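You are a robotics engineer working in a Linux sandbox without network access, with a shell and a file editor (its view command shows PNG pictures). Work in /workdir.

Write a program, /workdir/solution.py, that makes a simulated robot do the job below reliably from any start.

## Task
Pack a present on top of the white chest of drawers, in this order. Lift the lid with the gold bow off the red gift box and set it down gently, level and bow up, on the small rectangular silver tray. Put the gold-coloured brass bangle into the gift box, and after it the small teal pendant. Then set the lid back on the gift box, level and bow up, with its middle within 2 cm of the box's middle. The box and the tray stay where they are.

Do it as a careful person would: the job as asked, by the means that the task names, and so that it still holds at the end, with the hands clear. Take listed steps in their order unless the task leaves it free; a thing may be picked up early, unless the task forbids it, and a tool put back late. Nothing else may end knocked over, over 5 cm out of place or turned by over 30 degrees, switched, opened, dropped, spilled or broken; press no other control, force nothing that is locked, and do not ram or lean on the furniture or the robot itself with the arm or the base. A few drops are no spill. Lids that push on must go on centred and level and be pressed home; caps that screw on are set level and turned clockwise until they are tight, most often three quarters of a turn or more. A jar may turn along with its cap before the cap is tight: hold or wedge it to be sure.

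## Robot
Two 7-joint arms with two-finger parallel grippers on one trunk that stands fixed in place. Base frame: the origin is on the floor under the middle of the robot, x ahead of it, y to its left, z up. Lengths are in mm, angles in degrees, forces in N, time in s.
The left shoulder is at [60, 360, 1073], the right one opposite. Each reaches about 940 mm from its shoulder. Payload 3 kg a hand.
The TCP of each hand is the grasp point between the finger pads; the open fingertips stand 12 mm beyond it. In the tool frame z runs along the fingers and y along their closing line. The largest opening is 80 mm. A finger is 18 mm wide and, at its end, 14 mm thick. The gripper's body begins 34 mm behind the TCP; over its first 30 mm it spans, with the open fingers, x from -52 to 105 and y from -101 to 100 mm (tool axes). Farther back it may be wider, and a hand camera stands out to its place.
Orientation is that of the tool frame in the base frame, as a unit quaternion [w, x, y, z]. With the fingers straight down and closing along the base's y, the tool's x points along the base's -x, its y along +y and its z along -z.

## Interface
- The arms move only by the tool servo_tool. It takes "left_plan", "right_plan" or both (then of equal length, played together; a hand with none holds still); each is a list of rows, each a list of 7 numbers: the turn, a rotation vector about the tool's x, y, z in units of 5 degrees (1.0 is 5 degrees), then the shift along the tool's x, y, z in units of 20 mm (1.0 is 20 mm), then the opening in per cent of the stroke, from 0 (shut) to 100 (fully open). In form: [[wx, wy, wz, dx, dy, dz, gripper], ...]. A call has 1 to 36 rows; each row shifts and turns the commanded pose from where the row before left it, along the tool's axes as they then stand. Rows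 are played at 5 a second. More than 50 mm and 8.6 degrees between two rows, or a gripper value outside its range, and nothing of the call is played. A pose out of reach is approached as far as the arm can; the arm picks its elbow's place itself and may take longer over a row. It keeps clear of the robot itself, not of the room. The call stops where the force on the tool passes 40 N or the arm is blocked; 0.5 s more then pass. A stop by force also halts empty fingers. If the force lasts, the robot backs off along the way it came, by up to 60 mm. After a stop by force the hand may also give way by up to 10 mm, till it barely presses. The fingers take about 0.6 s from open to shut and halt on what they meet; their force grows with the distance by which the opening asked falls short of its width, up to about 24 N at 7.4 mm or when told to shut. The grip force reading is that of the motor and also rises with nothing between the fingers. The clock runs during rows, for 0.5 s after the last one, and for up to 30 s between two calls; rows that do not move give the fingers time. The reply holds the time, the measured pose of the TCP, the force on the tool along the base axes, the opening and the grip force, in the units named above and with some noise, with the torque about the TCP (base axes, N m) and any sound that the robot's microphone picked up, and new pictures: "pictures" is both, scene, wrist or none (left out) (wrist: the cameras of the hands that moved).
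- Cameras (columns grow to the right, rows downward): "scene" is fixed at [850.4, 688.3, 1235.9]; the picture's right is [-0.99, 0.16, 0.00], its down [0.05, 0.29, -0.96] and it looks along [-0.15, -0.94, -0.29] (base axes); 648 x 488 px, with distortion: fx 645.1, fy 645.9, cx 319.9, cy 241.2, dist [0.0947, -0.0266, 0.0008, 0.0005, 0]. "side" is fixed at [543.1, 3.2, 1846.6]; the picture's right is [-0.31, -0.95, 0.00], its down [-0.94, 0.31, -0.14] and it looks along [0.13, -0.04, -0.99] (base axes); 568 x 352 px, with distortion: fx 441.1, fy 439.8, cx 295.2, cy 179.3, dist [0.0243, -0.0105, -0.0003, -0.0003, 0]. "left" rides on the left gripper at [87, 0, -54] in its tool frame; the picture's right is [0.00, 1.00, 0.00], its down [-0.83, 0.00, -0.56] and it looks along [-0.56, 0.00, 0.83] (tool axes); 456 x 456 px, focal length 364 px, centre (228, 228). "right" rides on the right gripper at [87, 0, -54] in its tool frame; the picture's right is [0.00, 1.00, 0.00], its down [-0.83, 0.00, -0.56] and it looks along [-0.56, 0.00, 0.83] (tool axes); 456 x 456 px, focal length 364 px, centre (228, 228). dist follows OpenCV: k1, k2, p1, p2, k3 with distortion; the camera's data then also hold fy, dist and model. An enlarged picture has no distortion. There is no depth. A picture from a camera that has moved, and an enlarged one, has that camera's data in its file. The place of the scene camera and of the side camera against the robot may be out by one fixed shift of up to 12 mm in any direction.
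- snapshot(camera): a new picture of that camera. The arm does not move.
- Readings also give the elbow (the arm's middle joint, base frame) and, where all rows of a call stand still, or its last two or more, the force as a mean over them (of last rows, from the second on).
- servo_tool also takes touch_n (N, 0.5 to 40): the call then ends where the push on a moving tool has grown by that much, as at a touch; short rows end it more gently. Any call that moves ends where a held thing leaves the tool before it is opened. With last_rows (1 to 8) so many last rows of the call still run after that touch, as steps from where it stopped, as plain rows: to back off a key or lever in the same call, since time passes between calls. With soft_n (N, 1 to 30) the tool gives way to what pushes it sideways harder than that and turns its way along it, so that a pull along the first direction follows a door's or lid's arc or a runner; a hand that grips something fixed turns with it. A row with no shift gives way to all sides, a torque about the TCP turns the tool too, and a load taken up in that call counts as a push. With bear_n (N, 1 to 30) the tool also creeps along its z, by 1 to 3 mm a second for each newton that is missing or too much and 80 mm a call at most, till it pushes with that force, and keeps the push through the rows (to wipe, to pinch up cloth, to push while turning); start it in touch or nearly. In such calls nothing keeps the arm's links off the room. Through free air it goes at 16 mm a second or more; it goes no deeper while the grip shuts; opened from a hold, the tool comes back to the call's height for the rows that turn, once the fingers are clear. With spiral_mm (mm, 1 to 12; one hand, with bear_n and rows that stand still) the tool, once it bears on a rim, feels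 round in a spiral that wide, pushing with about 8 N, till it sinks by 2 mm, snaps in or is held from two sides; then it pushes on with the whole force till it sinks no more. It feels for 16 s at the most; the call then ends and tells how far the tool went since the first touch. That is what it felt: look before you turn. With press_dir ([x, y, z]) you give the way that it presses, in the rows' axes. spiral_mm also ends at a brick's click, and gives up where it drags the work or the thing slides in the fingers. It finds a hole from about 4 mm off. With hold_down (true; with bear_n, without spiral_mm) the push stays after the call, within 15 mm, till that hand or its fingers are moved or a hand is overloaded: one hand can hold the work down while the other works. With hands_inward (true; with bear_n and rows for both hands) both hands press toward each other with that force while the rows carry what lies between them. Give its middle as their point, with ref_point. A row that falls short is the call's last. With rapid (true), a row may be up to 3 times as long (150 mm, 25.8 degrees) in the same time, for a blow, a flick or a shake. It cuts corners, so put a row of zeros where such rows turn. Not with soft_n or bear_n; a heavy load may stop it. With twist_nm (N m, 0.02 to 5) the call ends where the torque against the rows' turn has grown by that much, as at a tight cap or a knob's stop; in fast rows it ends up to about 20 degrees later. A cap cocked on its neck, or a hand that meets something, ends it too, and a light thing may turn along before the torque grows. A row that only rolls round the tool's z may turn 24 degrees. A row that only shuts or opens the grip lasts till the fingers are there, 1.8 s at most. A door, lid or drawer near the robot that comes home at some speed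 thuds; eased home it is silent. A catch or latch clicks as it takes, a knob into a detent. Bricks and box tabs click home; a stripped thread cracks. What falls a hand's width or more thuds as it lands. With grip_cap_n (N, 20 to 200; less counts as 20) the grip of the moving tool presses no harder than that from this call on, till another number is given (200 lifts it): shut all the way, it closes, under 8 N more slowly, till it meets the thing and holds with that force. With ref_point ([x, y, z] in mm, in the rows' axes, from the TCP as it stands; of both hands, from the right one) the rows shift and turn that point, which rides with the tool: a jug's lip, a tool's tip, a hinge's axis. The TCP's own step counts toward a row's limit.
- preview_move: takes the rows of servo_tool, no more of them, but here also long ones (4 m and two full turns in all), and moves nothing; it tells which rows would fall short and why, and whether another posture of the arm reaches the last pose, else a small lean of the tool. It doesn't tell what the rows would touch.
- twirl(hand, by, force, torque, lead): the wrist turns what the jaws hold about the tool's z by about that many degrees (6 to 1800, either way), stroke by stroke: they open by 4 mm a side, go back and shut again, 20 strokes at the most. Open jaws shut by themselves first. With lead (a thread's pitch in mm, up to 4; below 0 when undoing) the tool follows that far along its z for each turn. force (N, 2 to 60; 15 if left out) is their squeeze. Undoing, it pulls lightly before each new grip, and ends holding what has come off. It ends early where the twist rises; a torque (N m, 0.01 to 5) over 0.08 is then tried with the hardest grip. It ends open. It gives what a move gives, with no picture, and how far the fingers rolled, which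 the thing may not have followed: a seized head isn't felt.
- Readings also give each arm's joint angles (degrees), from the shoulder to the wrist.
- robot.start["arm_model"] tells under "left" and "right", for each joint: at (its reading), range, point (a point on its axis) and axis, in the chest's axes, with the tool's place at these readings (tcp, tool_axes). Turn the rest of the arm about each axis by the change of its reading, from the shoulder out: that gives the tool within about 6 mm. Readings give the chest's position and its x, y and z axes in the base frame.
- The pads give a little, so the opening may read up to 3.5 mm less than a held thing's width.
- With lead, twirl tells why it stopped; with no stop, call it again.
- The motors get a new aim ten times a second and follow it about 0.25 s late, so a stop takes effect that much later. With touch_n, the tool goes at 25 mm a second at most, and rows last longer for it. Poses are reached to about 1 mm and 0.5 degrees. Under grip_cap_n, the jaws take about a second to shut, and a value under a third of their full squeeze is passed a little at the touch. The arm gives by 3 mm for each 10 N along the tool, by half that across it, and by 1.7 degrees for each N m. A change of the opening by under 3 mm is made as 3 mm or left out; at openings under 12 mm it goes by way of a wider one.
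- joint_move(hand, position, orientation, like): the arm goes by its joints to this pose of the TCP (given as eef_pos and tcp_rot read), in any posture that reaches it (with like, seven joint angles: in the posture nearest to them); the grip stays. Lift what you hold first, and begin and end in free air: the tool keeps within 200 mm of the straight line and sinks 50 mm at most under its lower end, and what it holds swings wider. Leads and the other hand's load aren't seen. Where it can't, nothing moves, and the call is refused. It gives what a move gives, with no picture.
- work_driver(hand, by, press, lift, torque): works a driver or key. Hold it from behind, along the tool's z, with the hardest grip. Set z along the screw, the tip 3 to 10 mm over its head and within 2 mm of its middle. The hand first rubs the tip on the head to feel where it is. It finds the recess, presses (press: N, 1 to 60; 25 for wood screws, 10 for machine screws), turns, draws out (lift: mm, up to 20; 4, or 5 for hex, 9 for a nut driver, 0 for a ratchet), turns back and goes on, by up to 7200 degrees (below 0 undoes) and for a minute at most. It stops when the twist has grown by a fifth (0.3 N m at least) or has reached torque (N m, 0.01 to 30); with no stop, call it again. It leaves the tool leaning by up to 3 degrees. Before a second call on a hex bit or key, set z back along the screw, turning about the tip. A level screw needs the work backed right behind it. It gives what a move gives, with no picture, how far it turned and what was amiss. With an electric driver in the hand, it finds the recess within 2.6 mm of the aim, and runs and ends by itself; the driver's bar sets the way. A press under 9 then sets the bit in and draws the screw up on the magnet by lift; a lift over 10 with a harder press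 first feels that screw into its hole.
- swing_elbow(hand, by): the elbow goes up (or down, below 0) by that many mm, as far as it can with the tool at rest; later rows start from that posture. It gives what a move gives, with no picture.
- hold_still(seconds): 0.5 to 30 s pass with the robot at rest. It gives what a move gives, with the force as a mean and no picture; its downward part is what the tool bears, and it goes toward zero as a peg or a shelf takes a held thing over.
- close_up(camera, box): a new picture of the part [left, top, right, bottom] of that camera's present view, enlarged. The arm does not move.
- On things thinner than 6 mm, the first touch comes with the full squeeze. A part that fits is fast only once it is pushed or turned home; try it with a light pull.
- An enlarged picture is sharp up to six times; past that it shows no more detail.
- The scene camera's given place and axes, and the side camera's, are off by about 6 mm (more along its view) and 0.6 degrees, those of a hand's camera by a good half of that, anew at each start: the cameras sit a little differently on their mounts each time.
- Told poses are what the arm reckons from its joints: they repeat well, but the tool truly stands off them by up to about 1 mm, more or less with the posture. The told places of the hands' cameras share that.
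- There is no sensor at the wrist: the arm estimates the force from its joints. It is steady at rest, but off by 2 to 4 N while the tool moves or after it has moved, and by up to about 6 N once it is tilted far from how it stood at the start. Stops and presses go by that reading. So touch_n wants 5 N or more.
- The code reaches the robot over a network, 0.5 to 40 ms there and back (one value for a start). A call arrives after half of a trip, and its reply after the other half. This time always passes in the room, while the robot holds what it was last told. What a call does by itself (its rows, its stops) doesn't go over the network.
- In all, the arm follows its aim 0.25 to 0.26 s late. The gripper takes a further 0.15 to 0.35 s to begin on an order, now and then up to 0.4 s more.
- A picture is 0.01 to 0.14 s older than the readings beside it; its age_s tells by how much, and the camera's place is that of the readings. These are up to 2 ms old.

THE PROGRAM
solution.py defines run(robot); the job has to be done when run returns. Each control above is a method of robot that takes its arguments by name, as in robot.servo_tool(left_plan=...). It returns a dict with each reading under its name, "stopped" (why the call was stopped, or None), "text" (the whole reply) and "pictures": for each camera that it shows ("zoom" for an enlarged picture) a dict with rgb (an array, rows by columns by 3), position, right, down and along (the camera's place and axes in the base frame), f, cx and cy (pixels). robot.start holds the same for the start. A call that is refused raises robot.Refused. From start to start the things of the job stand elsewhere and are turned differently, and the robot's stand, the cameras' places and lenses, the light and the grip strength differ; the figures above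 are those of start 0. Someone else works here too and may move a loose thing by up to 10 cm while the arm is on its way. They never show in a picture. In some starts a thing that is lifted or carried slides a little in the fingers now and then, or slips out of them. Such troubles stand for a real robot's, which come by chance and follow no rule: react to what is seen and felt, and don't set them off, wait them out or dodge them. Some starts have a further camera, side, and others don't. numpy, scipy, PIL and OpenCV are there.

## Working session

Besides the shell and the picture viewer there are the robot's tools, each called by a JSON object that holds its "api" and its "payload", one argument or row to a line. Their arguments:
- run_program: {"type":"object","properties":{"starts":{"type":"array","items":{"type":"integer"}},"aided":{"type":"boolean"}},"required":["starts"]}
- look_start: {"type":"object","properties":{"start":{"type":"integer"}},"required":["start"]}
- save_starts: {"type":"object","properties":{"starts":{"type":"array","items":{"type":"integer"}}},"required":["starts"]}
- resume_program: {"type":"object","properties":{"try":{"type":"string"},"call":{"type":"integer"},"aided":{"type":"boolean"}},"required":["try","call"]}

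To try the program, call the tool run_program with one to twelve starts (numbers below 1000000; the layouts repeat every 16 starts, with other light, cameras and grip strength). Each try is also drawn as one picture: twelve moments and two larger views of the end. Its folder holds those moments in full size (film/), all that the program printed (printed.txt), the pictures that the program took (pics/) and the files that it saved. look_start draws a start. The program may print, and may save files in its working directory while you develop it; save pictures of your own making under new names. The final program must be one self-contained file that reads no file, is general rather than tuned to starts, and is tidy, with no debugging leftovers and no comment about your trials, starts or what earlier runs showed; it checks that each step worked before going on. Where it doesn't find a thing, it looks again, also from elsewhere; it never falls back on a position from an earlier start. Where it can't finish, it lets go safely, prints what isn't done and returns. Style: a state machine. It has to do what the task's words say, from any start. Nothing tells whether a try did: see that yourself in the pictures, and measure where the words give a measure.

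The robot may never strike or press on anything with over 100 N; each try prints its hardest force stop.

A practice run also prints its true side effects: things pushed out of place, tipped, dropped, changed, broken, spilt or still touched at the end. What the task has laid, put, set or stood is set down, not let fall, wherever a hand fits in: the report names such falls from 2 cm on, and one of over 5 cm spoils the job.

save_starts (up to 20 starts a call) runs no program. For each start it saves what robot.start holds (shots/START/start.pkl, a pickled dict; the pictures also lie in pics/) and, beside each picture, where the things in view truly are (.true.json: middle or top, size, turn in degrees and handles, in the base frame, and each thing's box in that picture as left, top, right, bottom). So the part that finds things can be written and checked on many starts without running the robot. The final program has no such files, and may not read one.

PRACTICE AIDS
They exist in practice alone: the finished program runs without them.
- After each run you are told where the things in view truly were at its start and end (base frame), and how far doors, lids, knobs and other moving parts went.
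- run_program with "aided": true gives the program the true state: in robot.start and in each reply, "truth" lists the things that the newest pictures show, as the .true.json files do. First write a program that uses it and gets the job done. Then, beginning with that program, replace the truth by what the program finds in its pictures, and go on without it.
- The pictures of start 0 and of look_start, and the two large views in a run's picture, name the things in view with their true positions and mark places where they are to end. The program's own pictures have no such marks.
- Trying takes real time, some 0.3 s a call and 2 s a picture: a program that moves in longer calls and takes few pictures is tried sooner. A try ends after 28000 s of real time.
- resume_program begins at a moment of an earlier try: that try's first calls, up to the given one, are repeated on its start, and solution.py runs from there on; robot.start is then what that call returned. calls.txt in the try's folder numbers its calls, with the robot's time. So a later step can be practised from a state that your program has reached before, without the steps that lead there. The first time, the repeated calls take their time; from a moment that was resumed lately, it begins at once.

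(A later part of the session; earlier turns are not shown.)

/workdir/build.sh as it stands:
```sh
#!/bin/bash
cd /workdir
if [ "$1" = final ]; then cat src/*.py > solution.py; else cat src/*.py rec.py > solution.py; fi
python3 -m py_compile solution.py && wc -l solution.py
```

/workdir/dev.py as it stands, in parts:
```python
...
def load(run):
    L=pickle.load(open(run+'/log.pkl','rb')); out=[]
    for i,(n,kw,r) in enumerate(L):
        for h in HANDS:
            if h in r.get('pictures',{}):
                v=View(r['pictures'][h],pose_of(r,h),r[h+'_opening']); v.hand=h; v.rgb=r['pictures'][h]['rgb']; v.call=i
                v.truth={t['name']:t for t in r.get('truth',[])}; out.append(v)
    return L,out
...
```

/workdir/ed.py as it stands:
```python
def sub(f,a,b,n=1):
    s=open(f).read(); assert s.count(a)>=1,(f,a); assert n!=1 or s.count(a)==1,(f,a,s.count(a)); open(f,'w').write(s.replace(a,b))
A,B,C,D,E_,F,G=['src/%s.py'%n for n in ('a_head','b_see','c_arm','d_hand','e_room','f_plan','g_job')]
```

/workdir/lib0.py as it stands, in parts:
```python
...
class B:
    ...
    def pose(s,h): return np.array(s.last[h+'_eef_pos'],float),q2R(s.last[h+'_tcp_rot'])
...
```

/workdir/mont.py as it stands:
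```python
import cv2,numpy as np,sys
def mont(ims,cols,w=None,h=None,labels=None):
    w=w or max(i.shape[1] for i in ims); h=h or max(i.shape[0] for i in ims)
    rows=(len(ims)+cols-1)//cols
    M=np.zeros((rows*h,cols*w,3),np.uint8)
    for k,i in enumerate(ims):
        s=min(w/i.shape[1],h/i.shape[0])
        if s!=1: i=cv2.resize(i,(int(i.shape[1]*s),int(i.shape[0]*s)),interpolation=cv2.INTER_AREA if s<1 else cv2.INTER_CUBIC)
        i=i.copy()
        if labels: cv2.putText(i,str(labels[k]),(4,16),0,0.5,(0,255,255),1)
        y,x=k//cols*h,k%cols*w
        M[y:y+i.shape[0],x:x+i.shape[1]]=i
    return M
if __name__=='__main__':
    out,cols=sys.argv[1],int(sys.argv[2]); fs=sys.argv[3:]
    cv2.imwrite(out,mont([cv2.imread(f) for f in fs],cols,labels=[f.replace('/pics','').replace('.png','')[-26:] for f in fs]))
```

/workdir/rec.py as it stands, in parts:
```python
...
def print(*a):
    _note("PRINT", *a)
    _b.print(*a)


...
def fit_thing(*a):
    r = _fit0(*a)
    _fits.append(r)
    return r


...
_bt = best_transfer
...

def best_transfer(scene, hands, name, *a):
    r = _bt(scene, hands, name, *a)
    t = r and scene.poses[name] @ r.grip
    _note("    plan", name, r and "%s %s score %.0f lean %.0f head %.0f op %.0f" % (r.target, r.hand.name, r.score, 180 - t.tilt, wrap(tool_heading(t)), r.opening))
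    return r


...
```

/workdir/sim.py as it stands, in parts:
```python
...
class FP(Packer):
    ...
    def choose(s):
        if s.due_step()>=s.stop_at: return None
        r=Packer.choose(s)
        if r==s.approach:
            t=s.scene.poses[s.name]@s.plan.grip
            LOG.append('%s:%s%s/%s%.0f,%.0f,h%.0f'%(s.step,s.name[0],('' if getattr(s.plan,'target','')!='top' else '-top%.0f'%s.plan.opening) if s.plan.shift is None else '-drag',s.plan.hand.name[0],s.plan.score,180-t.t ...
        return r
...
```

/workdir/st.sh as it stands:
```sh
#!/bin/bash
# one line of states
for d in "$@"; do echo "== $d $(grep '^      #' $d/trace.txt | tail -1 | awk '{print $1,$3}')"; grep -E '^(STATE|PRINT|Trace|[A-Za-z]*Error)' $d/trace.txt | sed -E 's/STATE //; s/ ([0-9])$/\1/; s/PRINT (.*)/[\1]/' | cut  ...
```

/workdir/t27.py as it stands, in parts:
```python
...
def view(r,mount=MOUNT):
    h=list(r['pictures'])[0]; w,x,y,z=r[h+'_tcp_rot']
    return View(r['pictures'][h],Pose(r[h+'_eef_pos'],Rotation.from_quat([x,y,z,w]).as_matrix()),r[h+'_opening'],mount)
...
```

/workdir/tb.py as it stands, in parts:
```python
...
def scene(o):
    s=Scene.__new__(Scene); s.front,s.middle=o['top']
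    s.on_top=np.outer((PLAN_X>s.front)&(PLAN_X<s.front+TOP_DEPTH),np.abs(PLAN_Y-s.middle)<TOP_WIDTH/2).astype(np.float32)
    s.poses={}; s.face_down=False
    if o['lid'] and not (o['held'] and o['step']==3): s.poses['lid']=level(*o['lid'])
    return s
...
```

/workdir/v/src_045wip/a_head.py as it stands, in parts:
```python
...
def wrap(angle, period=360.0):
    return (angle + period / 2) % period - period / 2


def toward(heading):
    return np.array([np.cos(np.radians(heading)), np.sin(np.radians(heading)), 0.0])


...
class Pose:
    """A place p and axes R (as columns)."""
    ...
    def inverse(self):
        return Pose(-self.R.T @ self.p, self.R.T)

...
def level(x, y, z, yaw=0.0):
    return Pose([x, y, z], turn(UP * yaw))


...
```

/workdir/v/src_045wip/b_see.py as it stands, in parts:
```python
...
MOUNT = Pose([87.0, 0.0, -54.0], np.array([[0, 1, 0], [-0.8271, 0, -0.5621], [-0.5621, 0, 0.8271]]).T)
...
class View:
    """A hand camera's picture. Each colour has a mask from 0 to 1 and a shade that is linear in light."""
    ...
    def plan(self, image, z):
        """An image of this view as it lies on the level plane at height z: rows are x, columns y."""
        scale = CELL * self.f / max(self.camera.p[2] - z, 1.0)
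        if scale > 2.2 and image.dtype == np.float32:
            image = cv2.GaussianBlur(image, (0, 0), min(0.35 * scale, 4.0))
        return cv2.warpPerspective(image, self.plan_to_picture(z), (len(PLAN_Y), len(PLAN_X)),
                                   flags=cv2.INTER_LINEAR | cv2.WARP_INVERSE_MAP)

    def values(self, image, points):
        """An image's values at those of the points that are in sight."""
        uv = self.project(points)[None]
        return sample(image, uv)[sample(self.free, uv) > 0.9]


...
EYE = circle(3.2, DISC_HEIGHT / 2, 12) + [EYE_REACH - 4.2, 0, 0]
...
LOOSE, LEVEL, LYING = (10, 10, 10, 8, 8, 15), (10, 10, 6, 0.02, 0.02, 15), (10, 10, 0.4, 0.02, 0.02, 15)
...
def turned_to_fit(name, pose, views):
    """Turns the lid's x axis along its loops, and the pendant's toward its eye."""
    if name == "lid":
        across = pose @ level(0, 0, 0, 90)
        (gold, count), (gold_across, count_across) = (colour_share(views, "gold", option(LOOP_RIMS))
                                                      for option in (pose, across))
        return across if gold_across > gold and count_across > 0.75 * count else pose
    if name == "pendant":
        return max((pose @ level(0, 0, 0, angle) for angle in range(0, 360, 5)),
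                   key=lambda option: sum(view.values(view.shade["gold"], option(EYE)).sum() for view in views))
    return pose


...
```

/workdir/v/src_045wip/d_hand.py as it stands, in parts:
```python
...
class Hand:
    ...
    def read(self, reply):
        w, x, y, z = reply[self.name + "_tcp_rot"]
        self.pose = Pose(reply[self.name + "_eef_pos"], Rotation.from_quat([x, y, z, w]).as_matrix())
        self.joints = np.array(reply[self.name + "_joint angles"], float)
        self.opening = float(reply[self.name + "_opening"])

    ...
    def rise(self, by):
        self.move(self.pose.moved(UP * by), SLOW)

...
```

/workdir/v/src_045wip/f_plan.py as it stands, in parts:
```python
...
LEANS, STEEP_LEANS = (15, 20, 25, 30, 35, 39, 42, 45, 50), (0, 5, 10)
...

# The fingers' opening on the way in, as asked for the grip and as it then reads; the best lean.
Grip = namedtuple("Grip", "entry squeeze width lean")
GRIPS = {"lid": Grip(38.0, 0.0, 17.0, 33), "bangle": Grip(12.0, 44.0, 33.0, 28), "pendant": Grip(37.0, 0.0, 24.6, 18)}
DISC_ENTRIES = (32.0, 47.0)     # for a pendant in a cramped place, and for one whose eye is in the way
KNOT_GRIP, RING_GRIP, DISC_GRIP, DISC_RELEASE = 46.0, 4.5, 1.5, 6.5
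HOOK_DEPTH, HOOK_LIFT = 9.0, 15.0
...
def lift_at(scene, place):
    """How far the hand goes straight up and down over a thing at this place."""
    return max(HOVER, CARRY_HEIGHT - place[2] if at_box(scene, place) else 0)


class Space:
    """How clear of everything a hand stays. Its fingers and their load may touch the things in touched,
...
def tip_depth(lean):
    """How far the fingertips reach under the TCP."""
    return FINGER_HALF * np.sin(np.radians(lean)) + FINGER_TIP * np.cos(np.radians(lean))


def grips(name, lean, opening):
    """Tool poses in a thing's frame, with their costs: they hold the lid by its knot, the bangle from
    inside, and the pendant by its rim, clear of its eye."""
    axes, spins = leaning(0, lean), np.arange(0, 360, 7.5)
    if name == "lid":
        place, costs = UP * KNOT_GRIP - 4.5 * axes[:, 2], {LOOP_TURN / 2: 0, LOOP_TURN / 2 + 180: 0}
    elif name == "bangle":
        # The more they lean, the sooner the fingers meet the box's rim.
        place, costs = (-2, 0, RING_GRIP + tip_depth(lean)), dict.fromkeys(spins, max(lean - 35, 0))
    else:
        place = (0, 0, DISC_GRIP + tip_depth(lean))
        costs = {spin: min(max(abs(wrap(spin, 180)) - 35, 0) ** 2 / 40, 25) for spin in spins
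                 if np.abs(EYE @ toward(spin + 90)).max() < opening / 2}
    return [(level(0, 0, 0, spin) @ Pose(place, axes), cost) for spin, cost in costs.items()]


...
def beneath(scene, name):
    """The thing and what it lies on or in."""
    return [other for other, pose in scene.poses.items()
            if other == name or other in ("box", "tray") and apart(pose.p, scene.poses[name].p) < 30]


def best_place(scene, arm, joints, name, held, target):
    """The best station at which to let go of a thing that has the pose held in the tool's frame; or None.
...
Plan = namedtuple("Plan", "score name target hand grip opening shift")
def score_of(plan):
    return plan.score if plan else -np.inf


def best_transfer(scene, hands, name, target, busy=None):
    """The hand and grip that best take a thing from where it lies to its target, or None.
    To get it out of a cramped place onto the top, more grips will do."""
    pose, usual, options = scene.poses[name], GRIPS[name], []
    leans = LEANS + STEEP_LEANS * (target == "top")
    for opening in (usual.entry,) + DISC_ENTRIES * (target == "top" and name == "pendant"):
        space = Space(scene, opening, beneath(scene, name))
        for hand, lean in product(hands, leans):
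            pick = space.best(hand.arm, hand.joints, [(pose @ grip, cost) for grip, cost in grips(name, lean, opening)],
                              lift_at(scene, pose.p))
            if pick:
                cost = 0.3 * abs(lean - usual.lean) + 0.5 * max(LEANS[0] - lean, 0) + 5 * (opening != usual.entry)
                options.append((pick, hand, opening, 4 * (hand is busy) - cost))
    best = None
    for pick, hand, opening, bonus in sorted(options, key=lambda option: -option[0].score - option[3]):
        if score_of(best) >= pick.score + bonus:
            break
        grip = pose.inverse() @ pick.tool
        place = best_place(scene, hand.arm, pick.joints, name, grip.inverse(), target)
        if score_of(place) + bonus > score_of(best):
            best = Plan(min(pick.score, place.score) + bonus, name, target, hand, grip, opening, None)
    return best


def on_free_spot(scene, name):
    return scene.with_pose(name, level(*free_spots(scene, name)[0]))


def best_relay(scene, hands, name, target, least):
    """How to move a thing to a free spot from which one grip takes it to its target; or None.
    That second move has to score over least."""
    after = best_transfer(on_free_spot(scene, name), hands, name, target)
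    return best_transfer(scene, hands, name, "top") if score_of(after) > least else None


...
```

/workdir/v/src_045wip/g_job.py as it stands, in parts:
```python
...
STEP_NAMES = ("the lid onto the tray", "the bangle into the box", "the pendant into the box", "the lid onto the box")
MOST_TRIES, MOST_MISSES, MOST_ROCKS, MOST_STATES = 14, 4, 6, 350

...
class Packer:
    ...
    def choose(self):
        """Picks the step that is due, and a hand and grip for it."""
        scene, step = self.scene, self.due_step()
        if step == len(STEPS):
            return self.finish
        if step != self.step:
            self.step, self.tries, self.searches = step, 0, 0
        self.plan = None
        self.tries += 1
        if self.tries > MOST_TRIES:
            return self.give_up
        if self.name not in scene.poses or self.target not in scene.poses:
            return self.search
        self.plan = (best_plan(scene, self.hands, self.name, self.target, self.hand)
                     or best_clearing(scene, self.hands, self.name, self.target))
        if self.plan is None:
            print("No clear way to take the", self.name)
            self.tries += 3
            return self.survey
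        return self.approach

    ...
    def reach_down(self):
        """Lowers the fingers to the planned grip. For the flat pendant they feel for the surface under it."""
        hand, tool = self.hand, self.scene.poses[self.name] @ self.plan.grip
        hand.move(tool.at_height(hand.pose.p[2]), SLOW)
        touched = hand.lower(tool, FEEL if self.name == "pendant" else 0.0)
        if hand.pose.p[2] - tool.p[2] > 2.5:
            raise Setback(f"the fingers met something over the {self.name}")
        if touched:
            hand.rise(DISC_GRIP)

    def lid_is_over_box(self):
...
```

```bash
cd /workdir && cat lib0.py | head -40; cat pic.py; ls shots | wc -l; ls shots | tr '\n' ' '
```

```text
import numpy as np, cv2, pickle
from scipy.spatial.transform import Rotation as Rot
def q2R(q): return Rot.from_quat([q[1],q[2],q[3],q[0]]).as_matrix()
def R2q(R):
    q=Rot.from_matrix(R).as_quat(); return [float(q[3]),float(q[0]),float(q[1]),float(q[2])]
DOWN=np.diag([-1.,1,-1])
def Rz(a): return Rot.from_euler('z',a,degrees=True).as_matrix()
def Ry(a): return Rot.from_euler('y',a,degrees=True).as_matrix()
def ori(head,tilt,spin): return Rz(head)@Ry(-tilt)@Rz(spin)@DOWN
class B:
    def __init__(s,robot):
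        s.r=robot; s.last=robot.start; s.g={'left':100,'right':100}; s.n=0; s.log=[]
    def pose(s,h): return np.array(s.last[h+'_eef_pos'],float),q2R(s.last[h+'_tcp_rot'])
    def rows(s,p0,R0,p1,R1,g,step=40,turn=8):
        rv=Rot.from_matrix(R0.T@R1).as_rotvec(degrees=True)
        n=int(max(1,np.ceil(np.linalg.norm(p1-p0)/step),np.ceil(np.linalg.norm(rv)/turn)))
        out=[];R=R0
        for i in range(n):
            out.append([*(rv/n/5),*(R.T@(p1-p0)/n/20),g])
            R=R@Rot.from_rotvec(rv/n,degrees=True).as_matrix()
        return [[float(x) for x in r] for r in out]
    def go(s,h,p,R=None,g=None,step=40,turn=8,**kw):
        p0,R0=s.pose(h); R=R0 if R is None else R; p=np.array(p,float)
        if g is not None: s.g[h]=g
        rows=s.rows(p0,R0,p,R,s.g[h],step,turn)
        for i in range(0,len(rows),36):
            s.last=s.r.servo_tool(**{h+'_plan':rows[i:i+36]},**kw)
            if s.last['stopped']: break
        s.show(h,p,R)
    def show(s,h,p=None,R=None):
        p1,R1=s.pose(h); L=s.last
        print(h,'t',L['time_s'],'at',p1,'' if p is None else ('err',(p1-p).round(1).tolist(),Rot.from_matrix(R1@R.T).as_rotvec(degrees=True).round(1).tolist()),'F',L[h+'_ft_force'],'op',L[h+'_opening'],L[h+'_grasp_force'],'q',L[h+'_joint angles'],'stop',L['stopped'])
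    def grip(s,h,g,n=1,**kw):
        s.g[h]=g; s.last=s.r.servo_tool(**{h+'_plan':[[0,0,0,0,0,0,g]]*n},**kw); s.show(h)
    def snap(s,c):
        r=s.r.snapshot(camera=c); return r['pictures'][c]
    def zoom(s,c,box):
        r=s.r.close_up(camera=c,box=[int(b) for b in box]); return r['pictures']['zoom']
    def zoom_at(s,c,P,half_mm,pic=None):
        pic=pic or s.snap(c); d=np.array(P)-pic['position']; z=d@pic['along']
import pickle,sys,cv2,numpy as np
from mont import mont
# pic.py cols scale crop run:call ...
cols,sc=int(sys.argv[1]),float(sys.argv[2]); crop=eval(sys.argv[3]); ims=[];C={}
for a in sys.argv[4:]:
    run,c=a.split(':'); L=C.setdefault(run,None) or pickle.load(open('runs/%s/log.pkl'%run,'rb')); C[run]=L
    P=L[int(c)][2]['pictures']; im=list(P.values())[0]['rgb'][...,::-1]
    if crop: im=im[crop[1]:crop[3],crop[0]:crop[2]]
    ims.append(cv2.resize(np.ascontiguousarray(im),None,fx=sc,fy=sc,interpolation=cv2.INTER_CUBIC))
cv2.imwrite('v/a.png',mont(ims,cols,labels=[a[-12:] for a in sys.argv[4:]]))
16
0 1 10 11 12 13 14 15 2 3 4 5 6 7 8 9 
```

```bash
cd /workdir && cat > t38.py <<'E'
# eye direction: old and new cue on logged pictures
import os; os.environ['OMP_NUM_THREADS']='1'
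import pickle,glob,sys,re
exec(''.join(open(f).read() for f in sorted(glob.glob('src/*.py'))))
def view_of(rep,h,mount=MOUNT):
    w,x,y,z=rep[h+'_tcp_rot']; return View(rep['pictures'][h],Pose(rep[h+'_eef_pos'],Rotation.from_quat([x,y,z,w]).as_matrix()),rep[h+'_opening'],mount)
def eye(pose,views,f):
    sc=[sum(v.values(f(v),(pose@level(0,0,0,a))(EYE)).sum() for v in views) for a in range(0,360,5)]
    k=int(np.argmax(sc)); far=[s for i,s in enumerate(sc) if abs(wrap(5*(i-k)))>30]
    return wrap(pose.yaw+5*k),sc[k],max(far)
for run in sys.argv[1:]:
    L=pickle.load(open(run+'/log.pkl','rb')); last=None; out=[]
    for line in open(run+'/trace.txt'):
        m=re.match(r'\s+#(\d+) (\w).*PIC',line)
        if m: last=int(m[1]),{'l':'left','r':'right'}[m[2]]
        if line.startswith('STATE'): st=line.split()[1]
        m=re.match(r'\s+locate pendant -> \[(.*?)\]',line)
        if m and st=='approach':
            p=level(*map(float,m[1].split(','))); v=view_of(L[last[0]][2],last[1])
            p=fit_thing(pendant_edges,p,[v],LYING)[0]
            out.append('%d:'%last[0]+'/'.join('%.0f(%.1f,%.1f)'%eye(p,[v],f) for f in (lambda v:v.shade['gold'],lambda v:v.shade['ribbon'],lambda v:v.mask['gold'])))
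    print(run[5:],' '.join(out))
E
python3 t38.py runs/045_start200 runs/043_start17[789] runs/043_start18[0-4]
```

```text
045_start200 59:1(4.3,3.4)/-164(2.1,0.4)/-164(4.6,0.7) 65:-164(2.9,2.0)/-164(2.0,0.2)/-164(3.6,0.4) 88:-163(3.1,1.8)/-163(2.1,0.2)/-163(4.3,0.7) 111:-163(3.1,1.9)/-163(2.1,0.2)/-163(4.0,0.4) 114:-160(3.3,1.8)/-160(2.1,0.2)/-160(5.2,0.3)
043_start177 134:-108(2.2,0.2)/-108(1.4,0.1)/-108(2.0,0.0) 137:-108(2.1,0.2)/-108(1.3,0.1)/-108(1.6,0.0) 140:-106(1.6,0.4)/-106(1.0,0.2)/-101(2.3,0.1)
043_start178 79:80(3.0,0.5)/80(1.9,0.3)/80(4.2,0.3) 82:75(3.0,0.5)/75(2.0,0.4)/75(8.7,2.3)
043_start179 74:51(2.4,0.5)/51(1.5,0.3)/51(2.6,0.0) 77:52(3.1,1.1)/52(1.9,0.7)/52(7.6,1.7)
043_start180 79:97(1.7,0.7)/97(1.2,0.5)/97(1.4,0.0) 82:94(0.9,0.6)/74(0.6,0.4)/89(2.0,0.0)
043_start181 74:-74(3.3,0.5)/-74(2.1,0.3)/-74(4.9,0.1) 77:-74(3.7,0.6)/-74(2.5,0.4)/-74(7.6,1.1)
043_start182 97:133(2.0,0.7)/133(1.5,0.4)/118(1.9,0.7) 100:127(1.9,1.0)/127(1.3,0.6)/127(2.9,0.9)
043_start183 76:-74(3.4,1.4)/-74(2.2,0.9)/-74(5.0,1.6) 79:-76(3.1,1.7)/-76(2.1,1.2)/-71(5.6,2.3)
043_start184 112:-146(3.1,0.4)/-146(2.0,0.3)/-146(5.5,0.2) 115:-141(2.6,0.7)/-146(1.8,0.4)/-141(6.7,1.0)
```

```bash
cd /workdir && python3 - <<'E'
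from ed import *
sub(B,'''        return max((pose @ level(0, 0, 0, angle) for angle in range(0, 360, 5)),
                   key=lambda option: sum(view.values(view.shade["gold"], option(EYE)).sum() for view in views))
''','''        golds = [(view, view.mask["gold"] + view.shade["ribbon"]) for view in views]
        return max((pose @ level(0, 0, 0, angle) for angle in range(0, 360, 5)),
                   key=lambda option: sum(view.values(gold, option(EYE)).sum() for view, gold in golds))
''')
sub(G,'MOST_STATES = 14, 4, 6, 350','MOST_STATES = 22, 4, 6, 450')
sub(G,'self.tries += 3','self.tries += 4')
E
./build.sh
```

```text
1945 solution.py
```

{"api": "resume_program", "payload": {
  "try": "044_start200",
  "call": 124
}}

```text
start 200: the program ran to its end; ended at 568 s after 168 calls; force stops 0; side effects: none; picture: runs/046_start200/film.png
truly, at the start (base frame, mm): box lid middle [906.0, -75.0, 892.0], turned 180.0 degrees; silver tray top [773.0, 36.0, 864.0], turned 113.0 degrees; brass bangle middle [699.0, -156.0, 868.0], turned -147.0 degrees; gift box middle [906.0, -75.0, 876.0], turned 180.0 degrees; teal resin pendant middle [595.0, -45.0, 863.0], turned 125.0 degrees; kitchen scale tare button middle [634.0, 225.0, 879.0], slid to -0.0 (shut 0.0, open 2.0); kitchen scale middle [720.0, 280.0, 869.0], turned -90.0 degrees; rubber stamp middle [777.0, -300.0, 899.0], turned -90.0 degrees; silver display tray middle [773.0, 36.0, 864.0], turned 113.0 degrees; bottom left small parts cabinet drawer middle [965.0, 95.0, 1160.0], slid to 0.0 (shut 0.0, open 125.0); silver hook clasp middle [955.0, 89.0, 1230.0], turned -30.0 degrees; middle left small parts cabinet drawer middle [965.0, 95.0, 1257.0], slid to 0.0 (shut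 0.0, open 125.0); ink pad middle [827.0, -420.0, 868.0], turned -90.0 degrees; bottom second small parts cabinet drawer middle [965.0, -2.0, 1160.0], slid to 0.0 (shut 0.0, open 125.0); steel key ring middle [966.0, -2.0, 1133.0], turned 180.0 degrees; bottom right small parts cabinet drawer middle [965.0, -196.0, 1160.0], slid to 0.0 (shut 0.0, open 125.0)
truly, at the end (base frame, mm): box lid middle [905.0, -77.0, 892.0], turned 178.0 degrees; silver tray top [773.0, 36.0, 864.0], turned 113.0 degrees; brass bangle middle [906.0, -75.0, 872.0], turned -178.0 degrees; gift box middle [905.0, -77.0, 876.0], turned 178.0 degrees; teal resin pendant middle [900.0, -77.0, 867.0], turned 128.0 degrees; kitchen scale tare button middle [634.0, 225.0, 879.0], slid to -0.0 (shut 0.0, open 2.0); kitchen scale middle [720.0, 280.0, 869.0], turned -90.0 degrees; rubber stamp middle [777.0, -300.0, 899.0], turned -90.0 degrees; ink pad middle [827.0, -420.0, 868.0], turned -90.0 degrees; pencil middle [933.0, -424.0, 949.0], turned -29.0 degrees; pen middle [936.0, -455.0, 935.0], turned 29.0 degrees
truly, parts that move: kitchen scale tare button slides from 0 (shut) to 2 (open) mm: -0 at the start, -0 to -0 on the way, -0 at the end; bottom left small parts cabinet drawer slides from 0 (shut) to 125 (open) mm: 0 at the start, 0 to 0 on the way, 0 at the end; middle left small parts cabinet drawer slides from 0 (shut) to 125 (open) mm: 0 at the start, 0 to 0 on the way, 0 at the end; bottom second small parts cabinet drawer slides from 0 (shut) to 125 (open) mm: 0 at the start, 0 to 0 on the way, 0 at the end; bottom right small parts cabinet drawer slides from 0 (shut) to 125 (open) mm: 0 at the start, 0 to 0 on the way, 0 at the end; top chest drawer slides from 0 (shut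) to 373 (open) mm: 0 at the start, 0 to 0 on the way, 0 at the end; bottom third small parts cabinet drawer slides from 0 (shut) to 125 (open) mm: 0 at the start, 0 to 0 on the way, 0 at the end; middle right small parts cabinet drawer slides from 0 (shut) to 125 (open) mm: 0 at the start, 0 to 0 on the way, 0 at the end
No clear way to take the pendant
No clear way to take the pendant
The present is packed.
```

```bash
cd /workdir && ./st.sh runs/046_start200; grep -E 'plan |STATE (choose|approach)|locate pendant|locate box|PRINT' runs/046_start200/trace.txt | sed -E 's/ +nfit.*//' | cut -c1-100 | head -70
```

```text
== runs/046_start200 #167 t=568
survey0 choose1 approach2 choose2 [No clear way to take the pendant] survey2 choose2 approach2 choose2 [No clear way to take the pendant] survey2 choose2 approach2 grasp2 pick_up2 carry2 set_aside2 survey2 choose2 approach2 grasp2 pick_up2 carry2 set_down2 check2 choose2 approach3 grasp3 pick_up3 carry3 set_down3 check3 choose3 finish3 [The present is packed.] 
    locate pendant -> [849.3, -76.1, 860.0] yaw -160.5 tilt 0.0
    locate box -> [905.9, -77.5, 860.0] yaw -1.9 tilt 0.0
    locate pendant -> [849.3, -76.1, 860.0] yaw -158.5 tilt 0.0
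STATE choose 1
    plan pendant None
    plan pendant box right score -21 lean 30 head -53 op 37
    plan pendant top right score -0 lean 15 head -1 op 37
STATE approach 2
    locate pendant -> [851.3, -76.4, 860.0] yaw -163.8 tilt 0.0
STATE choose 2
    plan pendant None
    plan pendant box right score 12 lean 35 head 38 op 37
    plan pendant None
    plan pendant None
    plan pendant box right score 7 lean 30 head 8 op 37
    plan pendant None
PRINT No clear way to take the pendant
    locate box -> [905.8, -77.9, 860.0] yaw -2.0 tilt 0.0
    locate pendant -> [849.4, -76.9, 860.0] yaw -164.7 tilt 0.0
STATE choose 2
    plan pendant None
    plan pendant box right score -13 lean 30 head -53 op 37
    plan pendant top right score -15 lean 15 head 0 op 37
STATE approach 2
    locate pendant -> [851.6, -76.5, 860.0] yaw -163.1 tilt 0.0
STATE choose 2
    plan pendant None
    plan pendant box right score 1 lean 35 head 30 op 37
    plan pendant None
    plan pendant None
    plan pendant box right score 7 lean 30 head 8 op 37
    plan pendant None
PRINT No clear way to take the pendant
    locate box -> [906.1, -77.7, 860.0] yaw -1.9 tilt 0.0
    locate pendant -> [849.8, -76.5, 860.0] yaw -160.6 tilt 0.0
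STATE choose 2
    plan pendant None
    plan pendant box right score -13 lean 30 head -53 op 37
    plan pendant top right score -22 lean 15 head -3 op 37
STATE approach 2
    locate pendant -> [851.2, -76.3, 860.0] yaw -163.8 tilt 0.0
    locate box -> [906.0, -77.6, 860.0] yaw -1.7 tilt 0.0
    locate pendant -> [790.5, -136.0, 860.0] yaw -138.7 tilt 0.0
STATE choose 2
    plan pendant box right score 14 lean 35 head 4 op 37
STATE approach 2
    locate pendant -> [791.7, -135.9, 860.0] yaw -138.7 tilt 0.0
    locate pendant -> [792.4, -135.7, 860.0] yaw -137.2 tilt 0.0
    locate box -> [907.2, -77.5, 860.0] yaw -2.1 tilt 0.0
    locate box -> [907.2, -77.5, 860.0] yaw -2.1 tilt 0.0
    locate pendant -> [904.9, -75.0, 864.0] yaw -143.5 tilt 0.0
    locate pendant -> [904.9, -75.0, 864.0] yaw -140.2 tilt 0.0
STATE choose 2
    plan lid box right score 25 lean 39 head 6 op 38
STATE approach 3
    locate box -> [906.6, -77.9, 860.0] yaw -2.1 tilt 0.0
STATE choose 3
PRINT The present is packed.
```

```bash
cd /workdir && python3 - <<'E'
from ed import *
sub(F,'''# The fingers' opening on the way in, as asked for the grip and as it then reads; the best lean.
Grip = namedtuple("Grip", "entry squeeze width lean")
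''','''# The fingers' opening on the way in, as asked for the grip and as it then reads; the best lean; how far they
# stay behind the thing's middle.
Grip = namedtuple("Grip", "entry squeeze width lean back", defaults=[0.0])
''')
sub(F,'''DISC_ENTRIES = (32.0, 47.0)     # for a pendant in a cramped place, and for one whose eye is in the way
''','''CRAMPED_DISC_GRIPS = [GRIPS["pendant"]._replace(entry=entry, back=back)
                      for entry, back in ((37, 3), (32, 0), (32, 3), (32, -3), (47, 0), (47, 3))]
''')
sub(F,'''def grips(name, lean, opening):''','''def grips(name, lean, grip):''')
sub(F,'''        place = (0, 0, DISC_GRIP + tip_depth(lean))
''','''        place = (-grip.back, 0, DISC_GRIP - abs(grip.back) / 3 + tip_depth(lean))
''')
sub(F,'''                 if np.abs(EYE @ toward(spin + 90)).max() < opening / 2}''','''                 if np.abs(EYE @ toward(spin + 90)).max() < grip.entry / 2 and (grip.back >= 0 or lean <= 20)}''')
s=open(F).read()
a=s.index('def best_transfer('); b=s.index('def on_free_spot(')
s=s[:a]+'''def best_transfer(scene, hands, name, target, busy=None, grip=None):
    """The hand and tool pose that best take a thing from where it lies to its target, or None."""
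    pose, grip, options = scene.poses[name], grip or GRIPS[name], []
    space = Space(scene, grip.entry, beneath(scene, name))
    for hand, lean in product(hands, LEANS + STEEP_LEANS * (target == "top")):
        pick = space.best(hand.arm, hand.joints, [(pose @ tool, cost) for tool, cost in grips(name, lean, grip)],
                          lift_at(scene, pose.p))
        if pick:
            cost = 0.3 * abs(lean - grip.lean) + 0.5 * max(LEANS[0] - lean, 0) + 5 * (grip != GRIPS[name])
            options.append((pick, hand, 4 * (hand is busy) - cost))
    best = None
    for pick, hand, bonus in sorted(options, key=lambda option: -option[0].score - option[2]):
        if score_of(best) >= pick.score + bonus:
            break
        tool = pose.inverse() @ pick.tool
        place = best_place(scene, hand.arm, pick.joints, name, tool.inverse(), target)
        if score_of(place) + bonus > score_of(best):
            best = Plan(min(pick.score, place.score) + bonus, name, target, hand, tool, grip.entry, None)
    return best


'''+s[b:]
open(F,'w').write(s)
sub(F,'''    after = best_transfer(on_free_spot(scene, name), hands, name, target)
    return best_transfer(scene, hands, name, "top") if score_of(after) > least else None
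''','''    best = None
    if score_of(best_transfer(on_free_spot(scene, name), hands, name, target)) > least:
        for grip in [GRIPS[name]] + CRAMPED_DISC_GRIPS * (name == "pendant"):
            best = max(best, best_transfer(scene, hands, name, "top", grip=grip), key=score_of)
            if score_of(best) > 0:
                break
    return best
''')
sub(G,'''        if touched:
            hand.rise(DISC_GRIP)
''','''        if touched:
            hand.rise(min(self.plan.grip.p[2] - tip_depth(180 - self.plan.grip.tilt), DISC_GRIP))
''')
s=open('rec.py').read()
s=s.replace('def best_transfer(scene, hands, name, *a):\n    r = _bt(scene, hands, name, *a)','def best_transfer(scene, hands, name, *a, **k):\n    r = _bt(scene, hands, name, *a, **k)').replace('''op %.0f" % (r.target''','''op %.0f back %.0f" % (r.target''').replace('r.opening))','r.opening, np.hypot(*r.grip.p[:2])))')
open('rec.py','w').write(s)
s=open('sim.py').read()
s=s.replace("'-top%.0f'%s.plan.opening","'-top%.0f%s'%(s.plan.opening,'b'*(s.name=='pendant' and np.hypot(*s.plan.grip.p[:2])>1))")
open('sim.py','w').write(s)
E
./build.sh; time W=200 python3 sim.py list "[('at-pendant',8,(852.5,-76,860,-162)),('at-pendant',8,(852.5,-60,860,100)),('at-pendant',4,(733,70,860,117)),('at-pendant',5,(815,-59,860,-76)),('at-pendant',12,(797,-80,860,-69)),('at-pendant',4,(741,-14,860,150)),('at-pendant',0,(821,-144,860,-144)),('at-pendant',13,(694,-37,860,-25))]" -v
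```

```text
1949 solution.pymultiprocessing.pool.RemoteTraceback: 
"""
Traceback (most recent call last):
  File "/workdir/sim.py", line 104, in case
    p.run()
    ~~~~~^^
  File "<string>", line 1339, in run
  File "/workdir/sim.py", line 54, in choose
    LOG.append('%s:%s%s/%s%.0f,%.0f,h%.0f'%(s.step,s.name[0],('' if getattr(s.plan,'target','')!='top' else '-top%.0f%s'%(s.plan.opening,'b'*(s.name=='pendant' and np.hypot(*s.plan.grip.p[:2])>1))) if s.plan.shift is None else '-drag',s.plan.hand.name[0],s.plan.score,180-t.tilt,wrap(tool_heading(t))))
                                                                                                                                         ~~~^^~~~~~~~~~~~~~~~~~~~~~~~~~~~~~~~~~~~~~~~~~~~~~~~~~~~~~
TypeError: can't multiply sequence by non-int of type 'numpy.bool'
"""

The above exception was the direct cause of the following exception:

Traceback (most recent call last):
  File "/workdir/sim.py", line 114, in <module>
    for kind,k,seed,ok,txt in pool.imap(case,cases,chunksize=max(1,len(cases)//len(lay)) if kinds[0]!='list' else 1):
                              ~~~~~~~~~^^^^^^^^^^^^^^^^^^^^^^^^^^^^^^^^^^^^^^^^^^^^^^^^^^^^^^^^^^^^^^^^^^^^^^^^^^^^^
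TypeError: can't multiply sequence by non-int of type 'numpy.bool'

real	0m19.532s
user	0m37.338s
sys	0m0.226s
```

```bash
cd /workdir && sed -i "s/'b'\*(s.name=='pendant' and np.hypot(\*s.plan.grip.p\[:2\])>1)/'b'*int(s.name=='pendant' and np.hypot(*s.plan.grip.p[:2])>1)/" sim.py; time W=200 python3 sim.py list "[('at-pendant',8,(852.5,-76,860,-162)),('at-pendant',8,(852.5,-60,860,100)),('at-pendant',4,(733,70,860,117)),('at-pendant',5,(815,-59,860,-76)),('at-pendant',12,(797,-80,860,-69)),('at-pendant',4,(741,-14,860,150)),('at-pendant',0,(821,-144,860,-144)),('at-pendant',13,(694,-37,860,-25))]" -v
```

```text
OK   ('at-pendant', 8, (852.5, -76, 860, -162)) step 2 [852, -76, 860] -162 t25 short0 2:p-top37b/r-10,20,h3 survey 2:p/r14,35,h10
OK   ('at-pendant', 8, (852.5, -60, 860, 100)) step 2 [852, -60, 860] 100 t71 short0 2:l-top38/r31,15,h6 survey 2:p-top47b/r-30,15,h2 survey 2:p/r-15,39,h-57
FAIL ('at-pendant', 4, (733, 70, 860, 117)) step 2 [733, 70, 860] 117 t35 short0 [NW pendant]
OK   ('at-pendant', 5, (815, -59, 860, -76)) step 2 [815, -59, 860] -76 t22 short0 2:p-top47b/r-40,5,h36 survey 2:p/l17,25,h27
FAIL ('at-pendant', 12, (797, -80, 860, -69)) step 2 [797, -80, 860] -69 t36 short0 [NW pendant]
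OK   ('at-pendant', 4, (741, -14, 860, 150)) step 2 [741, -14, 860] 150 t72 short0 2:l-top38/r27,15,h-30 survey 2:p/r-17,45,h-8
OK   ('at-pendant', 0, (821, -144, 860, -144)) step 2 [821, -144, 860] -144 t20 short0 2:p/r-48,15,h-84
OK   ('at-pendant', 13, (694, -37, 860, -25)) step 2 [694, -37, 860] -25 t18 short0 2:p-top32b/r-28,15,h-63 survey 2:p/r16,15,h22
{('at-pendant', True): 6, ('at-pendant', False): 2}
real	2m33.915s
user	4m55.711s
sys	0m0.641s
```

{"api": "resume_program", "payload": {
  "try": "044_start196",
  "call": 119
}}

```text
start 196: the program ran to its end; ended at 933 s after 292 calls; force stops 0; side effects: none; picture: runs/047_start196/film.png
truly, at the start (base frame, mm): box lid middle [799.0, 13.0, 892.0], turned 180.0 degrees; silver tray top [669.0, 15.0, 864.0], turned 172.0 degrees; brass bangle middle [770.0, -165.0, 868.0], turned 148.0 degrees; gift box middle [799.0, 13.0, 876.0], turned 180.0 degrees; teal resin pendant middle [687.0, 123.0, 863.0], turned 5.0 degrees; rubber stamp middle [670.0, -212.0, 899.0], turned -90.0 degrees; kitchen scale tare button middle [634.0, 275.0, 879.0], slid to -0.0 (shut 0.0, open 2.0); kitchen scale middle [720.0, 330.0, 869.0], turned -90.0 degrees; ink pad middle [720.0, -332.0, 868.0], turned -90.0 degrees; silver display tray middle [669.0, 15.0, 864.0], turned 172.0 degrees; middle left small parts cabinet drawer middle [965.0, 145.0, 1257.0], slid to 0.0 (shut 0.0, open 125.0); bottom left small parts cabinet drawer middle [965.0, 145.0, 1160.0], slid to 0.0 (shut 0.0, open 125.0)
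truly, at the end (base frame, mm): box lid middle [803.0, 13.0, 892.0], turned -178.0 degrees; silver tray top [669.0, 15.0, 864.0], turned 172.0 degrees; brass bangle middle [803.0, 14.0, 872.0], turned 164.0 degrees; gift box middle [802.0, 13.0, 876.0], turned -177.0 degrees; teal resin pendant middle [798.0, 15.0, 867.0], turned 70.0 degrees; kitchen scale tare button middle [634.0, 275.0, 879.0], slid to -0.0 (shut 0.0, open 2.0); ink pad middle [720.0, -332.0, 868.0], turned -90.0 degrees; kitchen scale middle [720.0, 330.0, 869.0], turned -90.0 degrees; rubber stamp middle [670.0, -212.0, 899.0], turned -90.0 degrees; pencil middle [933.0, -374.0, 949.0], turned -29.0 degrees; pen middle [936.0, -405.0, 935.0], turned 29.0 degrees
truly, parts that move: kitchen scale tare button slides from 0 (shut) to 2 (open) mm: -0 at the start, -0 to -0 on the way, -0 at the end; middle left small parts cabinet drawer slides from 0 (shut) to 125 (open) mm: 0 at the start, 0 to 0 on the way, 0 at the end; bottom left small parts cabinet drawer slides from 0 (shut) to 125 (open) mm: 0 at the start, 0 to 0 on the way, 0 at the end; bottom right small parts cabinet drawer slides from 0 (shut) to 125 (open) mm: 0 at the start, 0 to 0 on the way, 0 at the end; middle right small parts cabinet drawer slides from 0 (shut) to 125 (open) mm: 0 at the start, 0 to 0 on the way, 0 at the end; top right small parts cabinet drawer slides from 0 (shut) to 125 (open) mm: 0 at the start, 0 to 0 on the way, 0 at the end; middle second small parts cabinet drawer slides from 0 (shut) to 125 (open) mm: 0 at the start, 0 to 0 on the way, 0 at the end; bottom second small parts cabinet drawer slides from 0 (shut) to 125 (open) mm: 0 at the start, 0 to 0 on the way, 0 at the end
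Setback: the fingers met something over the pendant
Setback: the fingers met something over the pendant
Setback: the fingers met something over the pendant
Setback: the fingers met something over the pendant
Setback: the lid stopped short of its seat
The present is packed.
```

```bash
cd /workdir && ./st.sh runs/047_start196; grep -E 'plan .* score|STATE (choose|grasp|set_down)|locate (pendant|tray|lid)|PRINT|STOP' runs/047_start196/trace.txt | sed -E 's/ +nfit.*//; s/ q\[[^]]*\]//' | cut -c1-110 | head -120
```

```text
== runs/047_start196 #291 t=933
survey0 choose1 approach2 grasp2 pick_up2 carry2 set_aside2 survey2 choose2 approach2 choose2 approach2 grasp2 [Setback: the fingers met something over the pendant] recover2 search2 choose2 approach2 choose2 approach2 grasp2 [Setback: the fingers met something over the pendant] recover2 search2 choose2 approach2 choose2 approach2 grasp2 [Setback: the fingers met something over the pendant] recover2 search2 choose2 approach2 grasp2 [Setback: the fingers met something over the pendant] recover2 search2 choose2 approach2 choose2 approach2 choose2 approach2 choose2 approach2 grasp2 pick_up2 carry2 set_down2 check2 choose2 approach3 choose3 approach3 grasp3 pick_up3 carry3 carry3 set_aside3 survey3 choose3 approach3 grasp3 pick_up3 carry3 carry3 set_aside3 survey3 choose3 approach3 grasp3 pick_up3 carry3 set_down3 [Setback: the lid stopped short of its seat] recover3 carry3 set_down3 check3 choose3 finish3 [The present is packed.] 
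    locate lid -> [668.9, 9.9, 867.0] yaw -28.5 tilt 7.0
    locate tray -> None
    locate pendant -> [747.1, -19.4, 860.0] yaw 147.7 tilt 0.0
    locate pendant -> [747.1, -19.4, 860.0] yaw 147.7 tilt 0.0
    locate lid -> [669.0, 10.1, 866.5] yaw -28.3 tilt 6.7
STATE choose 1
    plan pendant box right score 21 lean 15 head 8 op 37 back 0
    plan pendant box right score -1 lean 30 head 5 op 37 back 0
    plan lid top right score 27 lean 18 head -25 op 38 back 1
    locate lid -> [672.6, 8.0, 875.0] yaw -27.5 tilt 0.8
    locate lid -> [670.5, 6.0, 869.0] yaw -26.5 tilt 0.0
STATE grasp 2
      #30 r t=292 n=36 [837.0, -181.3, 910.2] op 17.1 F[0, 1, 2] STOP stopped in row 23 (right hand): the forc
    locate lid -> [835.3, -188.1, 867.2] yaw 0.5 tilt 1.3
    locate tray -> [672.0, 12.0, 860.0] yaw -8.0 tilt 0.0
    locate pendant -> [747.5, -18.9, 860.0] yaw 155.8 tilt 0.0
STATE choose 2
    plan pendant box left score -3 lean 15 head -2 op 37 back 0
    locate pendant -> [745.3, -15.7, 864.6] yaw 161.6 tilt 0.0
STATE choose 2
    plan pendant box left score -1 lean 25 head -3 op 37 back 0
    locate pendant -> [745.3, -15.7, 860.0] yaw 163.9 tilt 0.0
STATE grasp 2
      #67 l t=359 n=36 [745.8, -15.7, 899.4] op 37.2 F[0, 0, 2] STOP stopped in row 15 (left hand): the force 
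PRINT Setback: the fingers met something over the pendant
    locate pendant -> [744.7, -16.1, 860.0] yaw 163.7 tilt 0.0
STATE choose 2
    plan pendant box left score -5 lean 15 head -9 op 37 back 0
    locate pendant -> [744.9, -15.8, 860.0] yaw 161.6 tilt 0.0
STATE choose 2
    plan pendant box left score -11 lean 39 head -3 op 37 back 0
    plan pendant box left score 26 lean 20 head -22 op 37 back 0
    plan pendant top left score -15 lean 39 head -3 op 37 back 0
    plan pendant top left score -16 lean 39 head -3 op 32 back 0
    plan pendant top left score -16 lean 5 head -3 op 32 back 3
    locate pendant -> [745.8, -15.8, 860.0] yaw 163.6 tilt 0.0
    locate pendant -> [746.1, -15.5, 865.8] yaw 162.4 tilt 0.0
STATE grasp 2
      #87 l t=414 n=36 [746.2, -16.1, 898.5] op 37.2 F[0, 0, 1] STOP stopped in row 15 (left hand): the force 
PRINT Setback: the fingers met something over the pendant
    locate pendant -> [745.0, -16.1, 860.0] yaw 161.5 tilt 0.0
STATE choose 2
    plan pendant box left score -28 lean 30 head -4 op 37 back 0
    plan pendant box left score 27 lean 20 head -22 op 37 back 0
    plan pendant top left score -32 lean 30 head -4 op 37 back 0
    plan pendant top left score -23 lean 25 head -4 op 32 back 0
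    plan pendant top left score -15 lean 5 head -4 op 32 back 3
    locate pendant -> [743.0, -15.2, 860.0] yaw 162.9 tilt 0.0
STATE choose 2
    plan pendant box left score -26 lean 25 head -10 op 37 back 0
    plan pendant box left score 27 lean 20 head -22 op 37 back 0
    plan pendant top left score -30 lean 25 head -10 op 37 back 0
    plan pendant top left score -40 lean 5 head -10 op 32 back 3
    locate pendant -> [745.1, -15.8, 860.0] yaw 165.9 tilt 0.0
STATE grasp 2
      #106 l t=489 n=36 [745.3, -16.4, 900.3] op 37.6 F[0, 0, 2] STOP stopped in row 15 (left hand): the force
PRINT Setback: the fingers met something over the pendant
    locate pendant -> [744.8, -16.1, 860.0] yaw 163.6 tilt 0.0
STATE choose 2
    plan pendant box left score 27 lean 20 head -22 op 37 back 0
    plan pendant top left score -28 lean 10 head -9 op 37 back 0
    plan pendant top left score -29 lean 39 head -9 op 37 back 3
    plan pendant top left score -27 lean 42 head -1 op 32 back 0
    plan pendant top right score -36 lean 0 head -1 op 32 back 3
    plan pendant top left score -41 lean 5 head -9 op 47 back 0
    locate pendant -> [745.8, -15.6, 860.0] yaw 164.5 tilt 0.0
    locate pendant -> [744.5, -15.5, 860.0] yaw 163.4 tilt 0.0
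STATE grasp 2
      #120 l t=538 n=36 [745.0, -16.0, 895.8] op 31.9 F[1, 0, 1] STOP stopped in row 17 (left hand): the force
PRINT Setback: the fingers met something over the pendant
    locate pendant -> [744.7, -16.3, 860.0] yaw 161.0 tilt 0.0
STATE choose 2
    plan pendant box left score -38 lean 30 head -4 op 37 back 0
    plan pendant box left score 28 lean 20 head -22 op 37 back 0
    plan pendant top left score -42 lean 30 head -4 op 37 back 0
    plan pendant top left score -33 lean 25 head -4 op 32 back 0
    plan pendant top left score -25 lean 5 head -4 op 32 back 3
    locate pendant -> [743.5, -15.3, 860.0] yaw 164.3 tilt 0.0
STATE choose 2
    plan pendant box left score -32 lean 20 head -8 op 37 back 0
    plan pendant box left score 28 lean 20 head -22 op 37 back 0
    plan pendant top left score -36 lean 20 head -8 op 37 back 0
    plan pendant top left score -39 lean 39 head -8 op 32 back 0
    plan pendant top left score -47 lean 10 head -8 op 32 back 3
    plan pendant top left score -42 lean 15 head -8 op 47 back 0
    locate pendant -> [744.9, -15.6, 860.0] yaw 162.2 tilt 0.0
STATE choose 2
    plan pendant box left score -29 lean 39 head -3 op 37 back 0
    plan pendant box left score 28 lean 20 head -22 op 37 back 0
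    plan pendant top left score -33 lean 39 head -3 op 37 back 0
    plan pendant top left score -36 lean 39 head -3 op 32 back 0
    plan pendant top left score -38 lean 5 head -3 op 32 back 3
    locate pendant -> [745.9, -15.8, 860.0] yaw 161.3 tilt 0.0
STATE choose 2
    plan pendant box left score -35 lean 25 head -4 op 37 back 0
    plan pendant box left score 28 lean 20 head -22 op 37 back 0
    plan pendant top left score -39 lean 25 head -4 op 37 back 0
    plan pendant top left score -41 lean 25 head -4 op 32 back 0
    plan pendant top left score -41 lean 5 head -4 op 32 back 3
    locate pendant -> [745.2, -15.8, 860.0] yaw 163.0 tilt 0.0
STATE grasp 2
      #151 l t=695 n=36 [744.6, -15.8, 875.1] op 36.9 F[0, 0, 0] STOP stopped in row 35 (left hand): the force
STATE set_down 2
    locate pendant -> [801.2, 11.7, 864.0] yaw 158.0 tilt 0.0
    locate pendant -> [801.2, 11.7, 864.0] yaw 162.0 tilt 0.0
STATE choose 2
    plan lid box right score 29 lean 25 head 4 op 38 back 2
    locate lid -> [881.5, -154.0, 867.9] yaw 3.5 tilt 3.3
STATE choose 3
    plan lid box right score 33 lean 30 head 7 op 38 back 2
    locate lid -> [881.5, -152.1, 867.1] yaw 3.4 tilt 0.6
    locate lid -> [881.4, -151.7, 865.9] yaw 3.5 tilt 3.1
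STATE grasp 3
      #193 r t=760 n=36 [822.3, -165.6, 914.8] op 15.2 F[-1, 1, 0] STOP stopped in row 23 (right hand): the fo
    locate pendant -> [802.8, 9.2, 864.0] yaw 155.9 tilt 0.0
    locate lid -> [825.2, -169.8, 860.0] yaw -0.2 tilt 0.0
    locate tray -> [672.0, 12.0, 860.0] yaw -12.0 tilt 0.0
STATE choose 3
    plan lid box right score 29 lean 25 head 3 op 38 back 2
    locate lid -> [827.1, -169.9, 866.6] yaw 0.1 tilt 0.7
```

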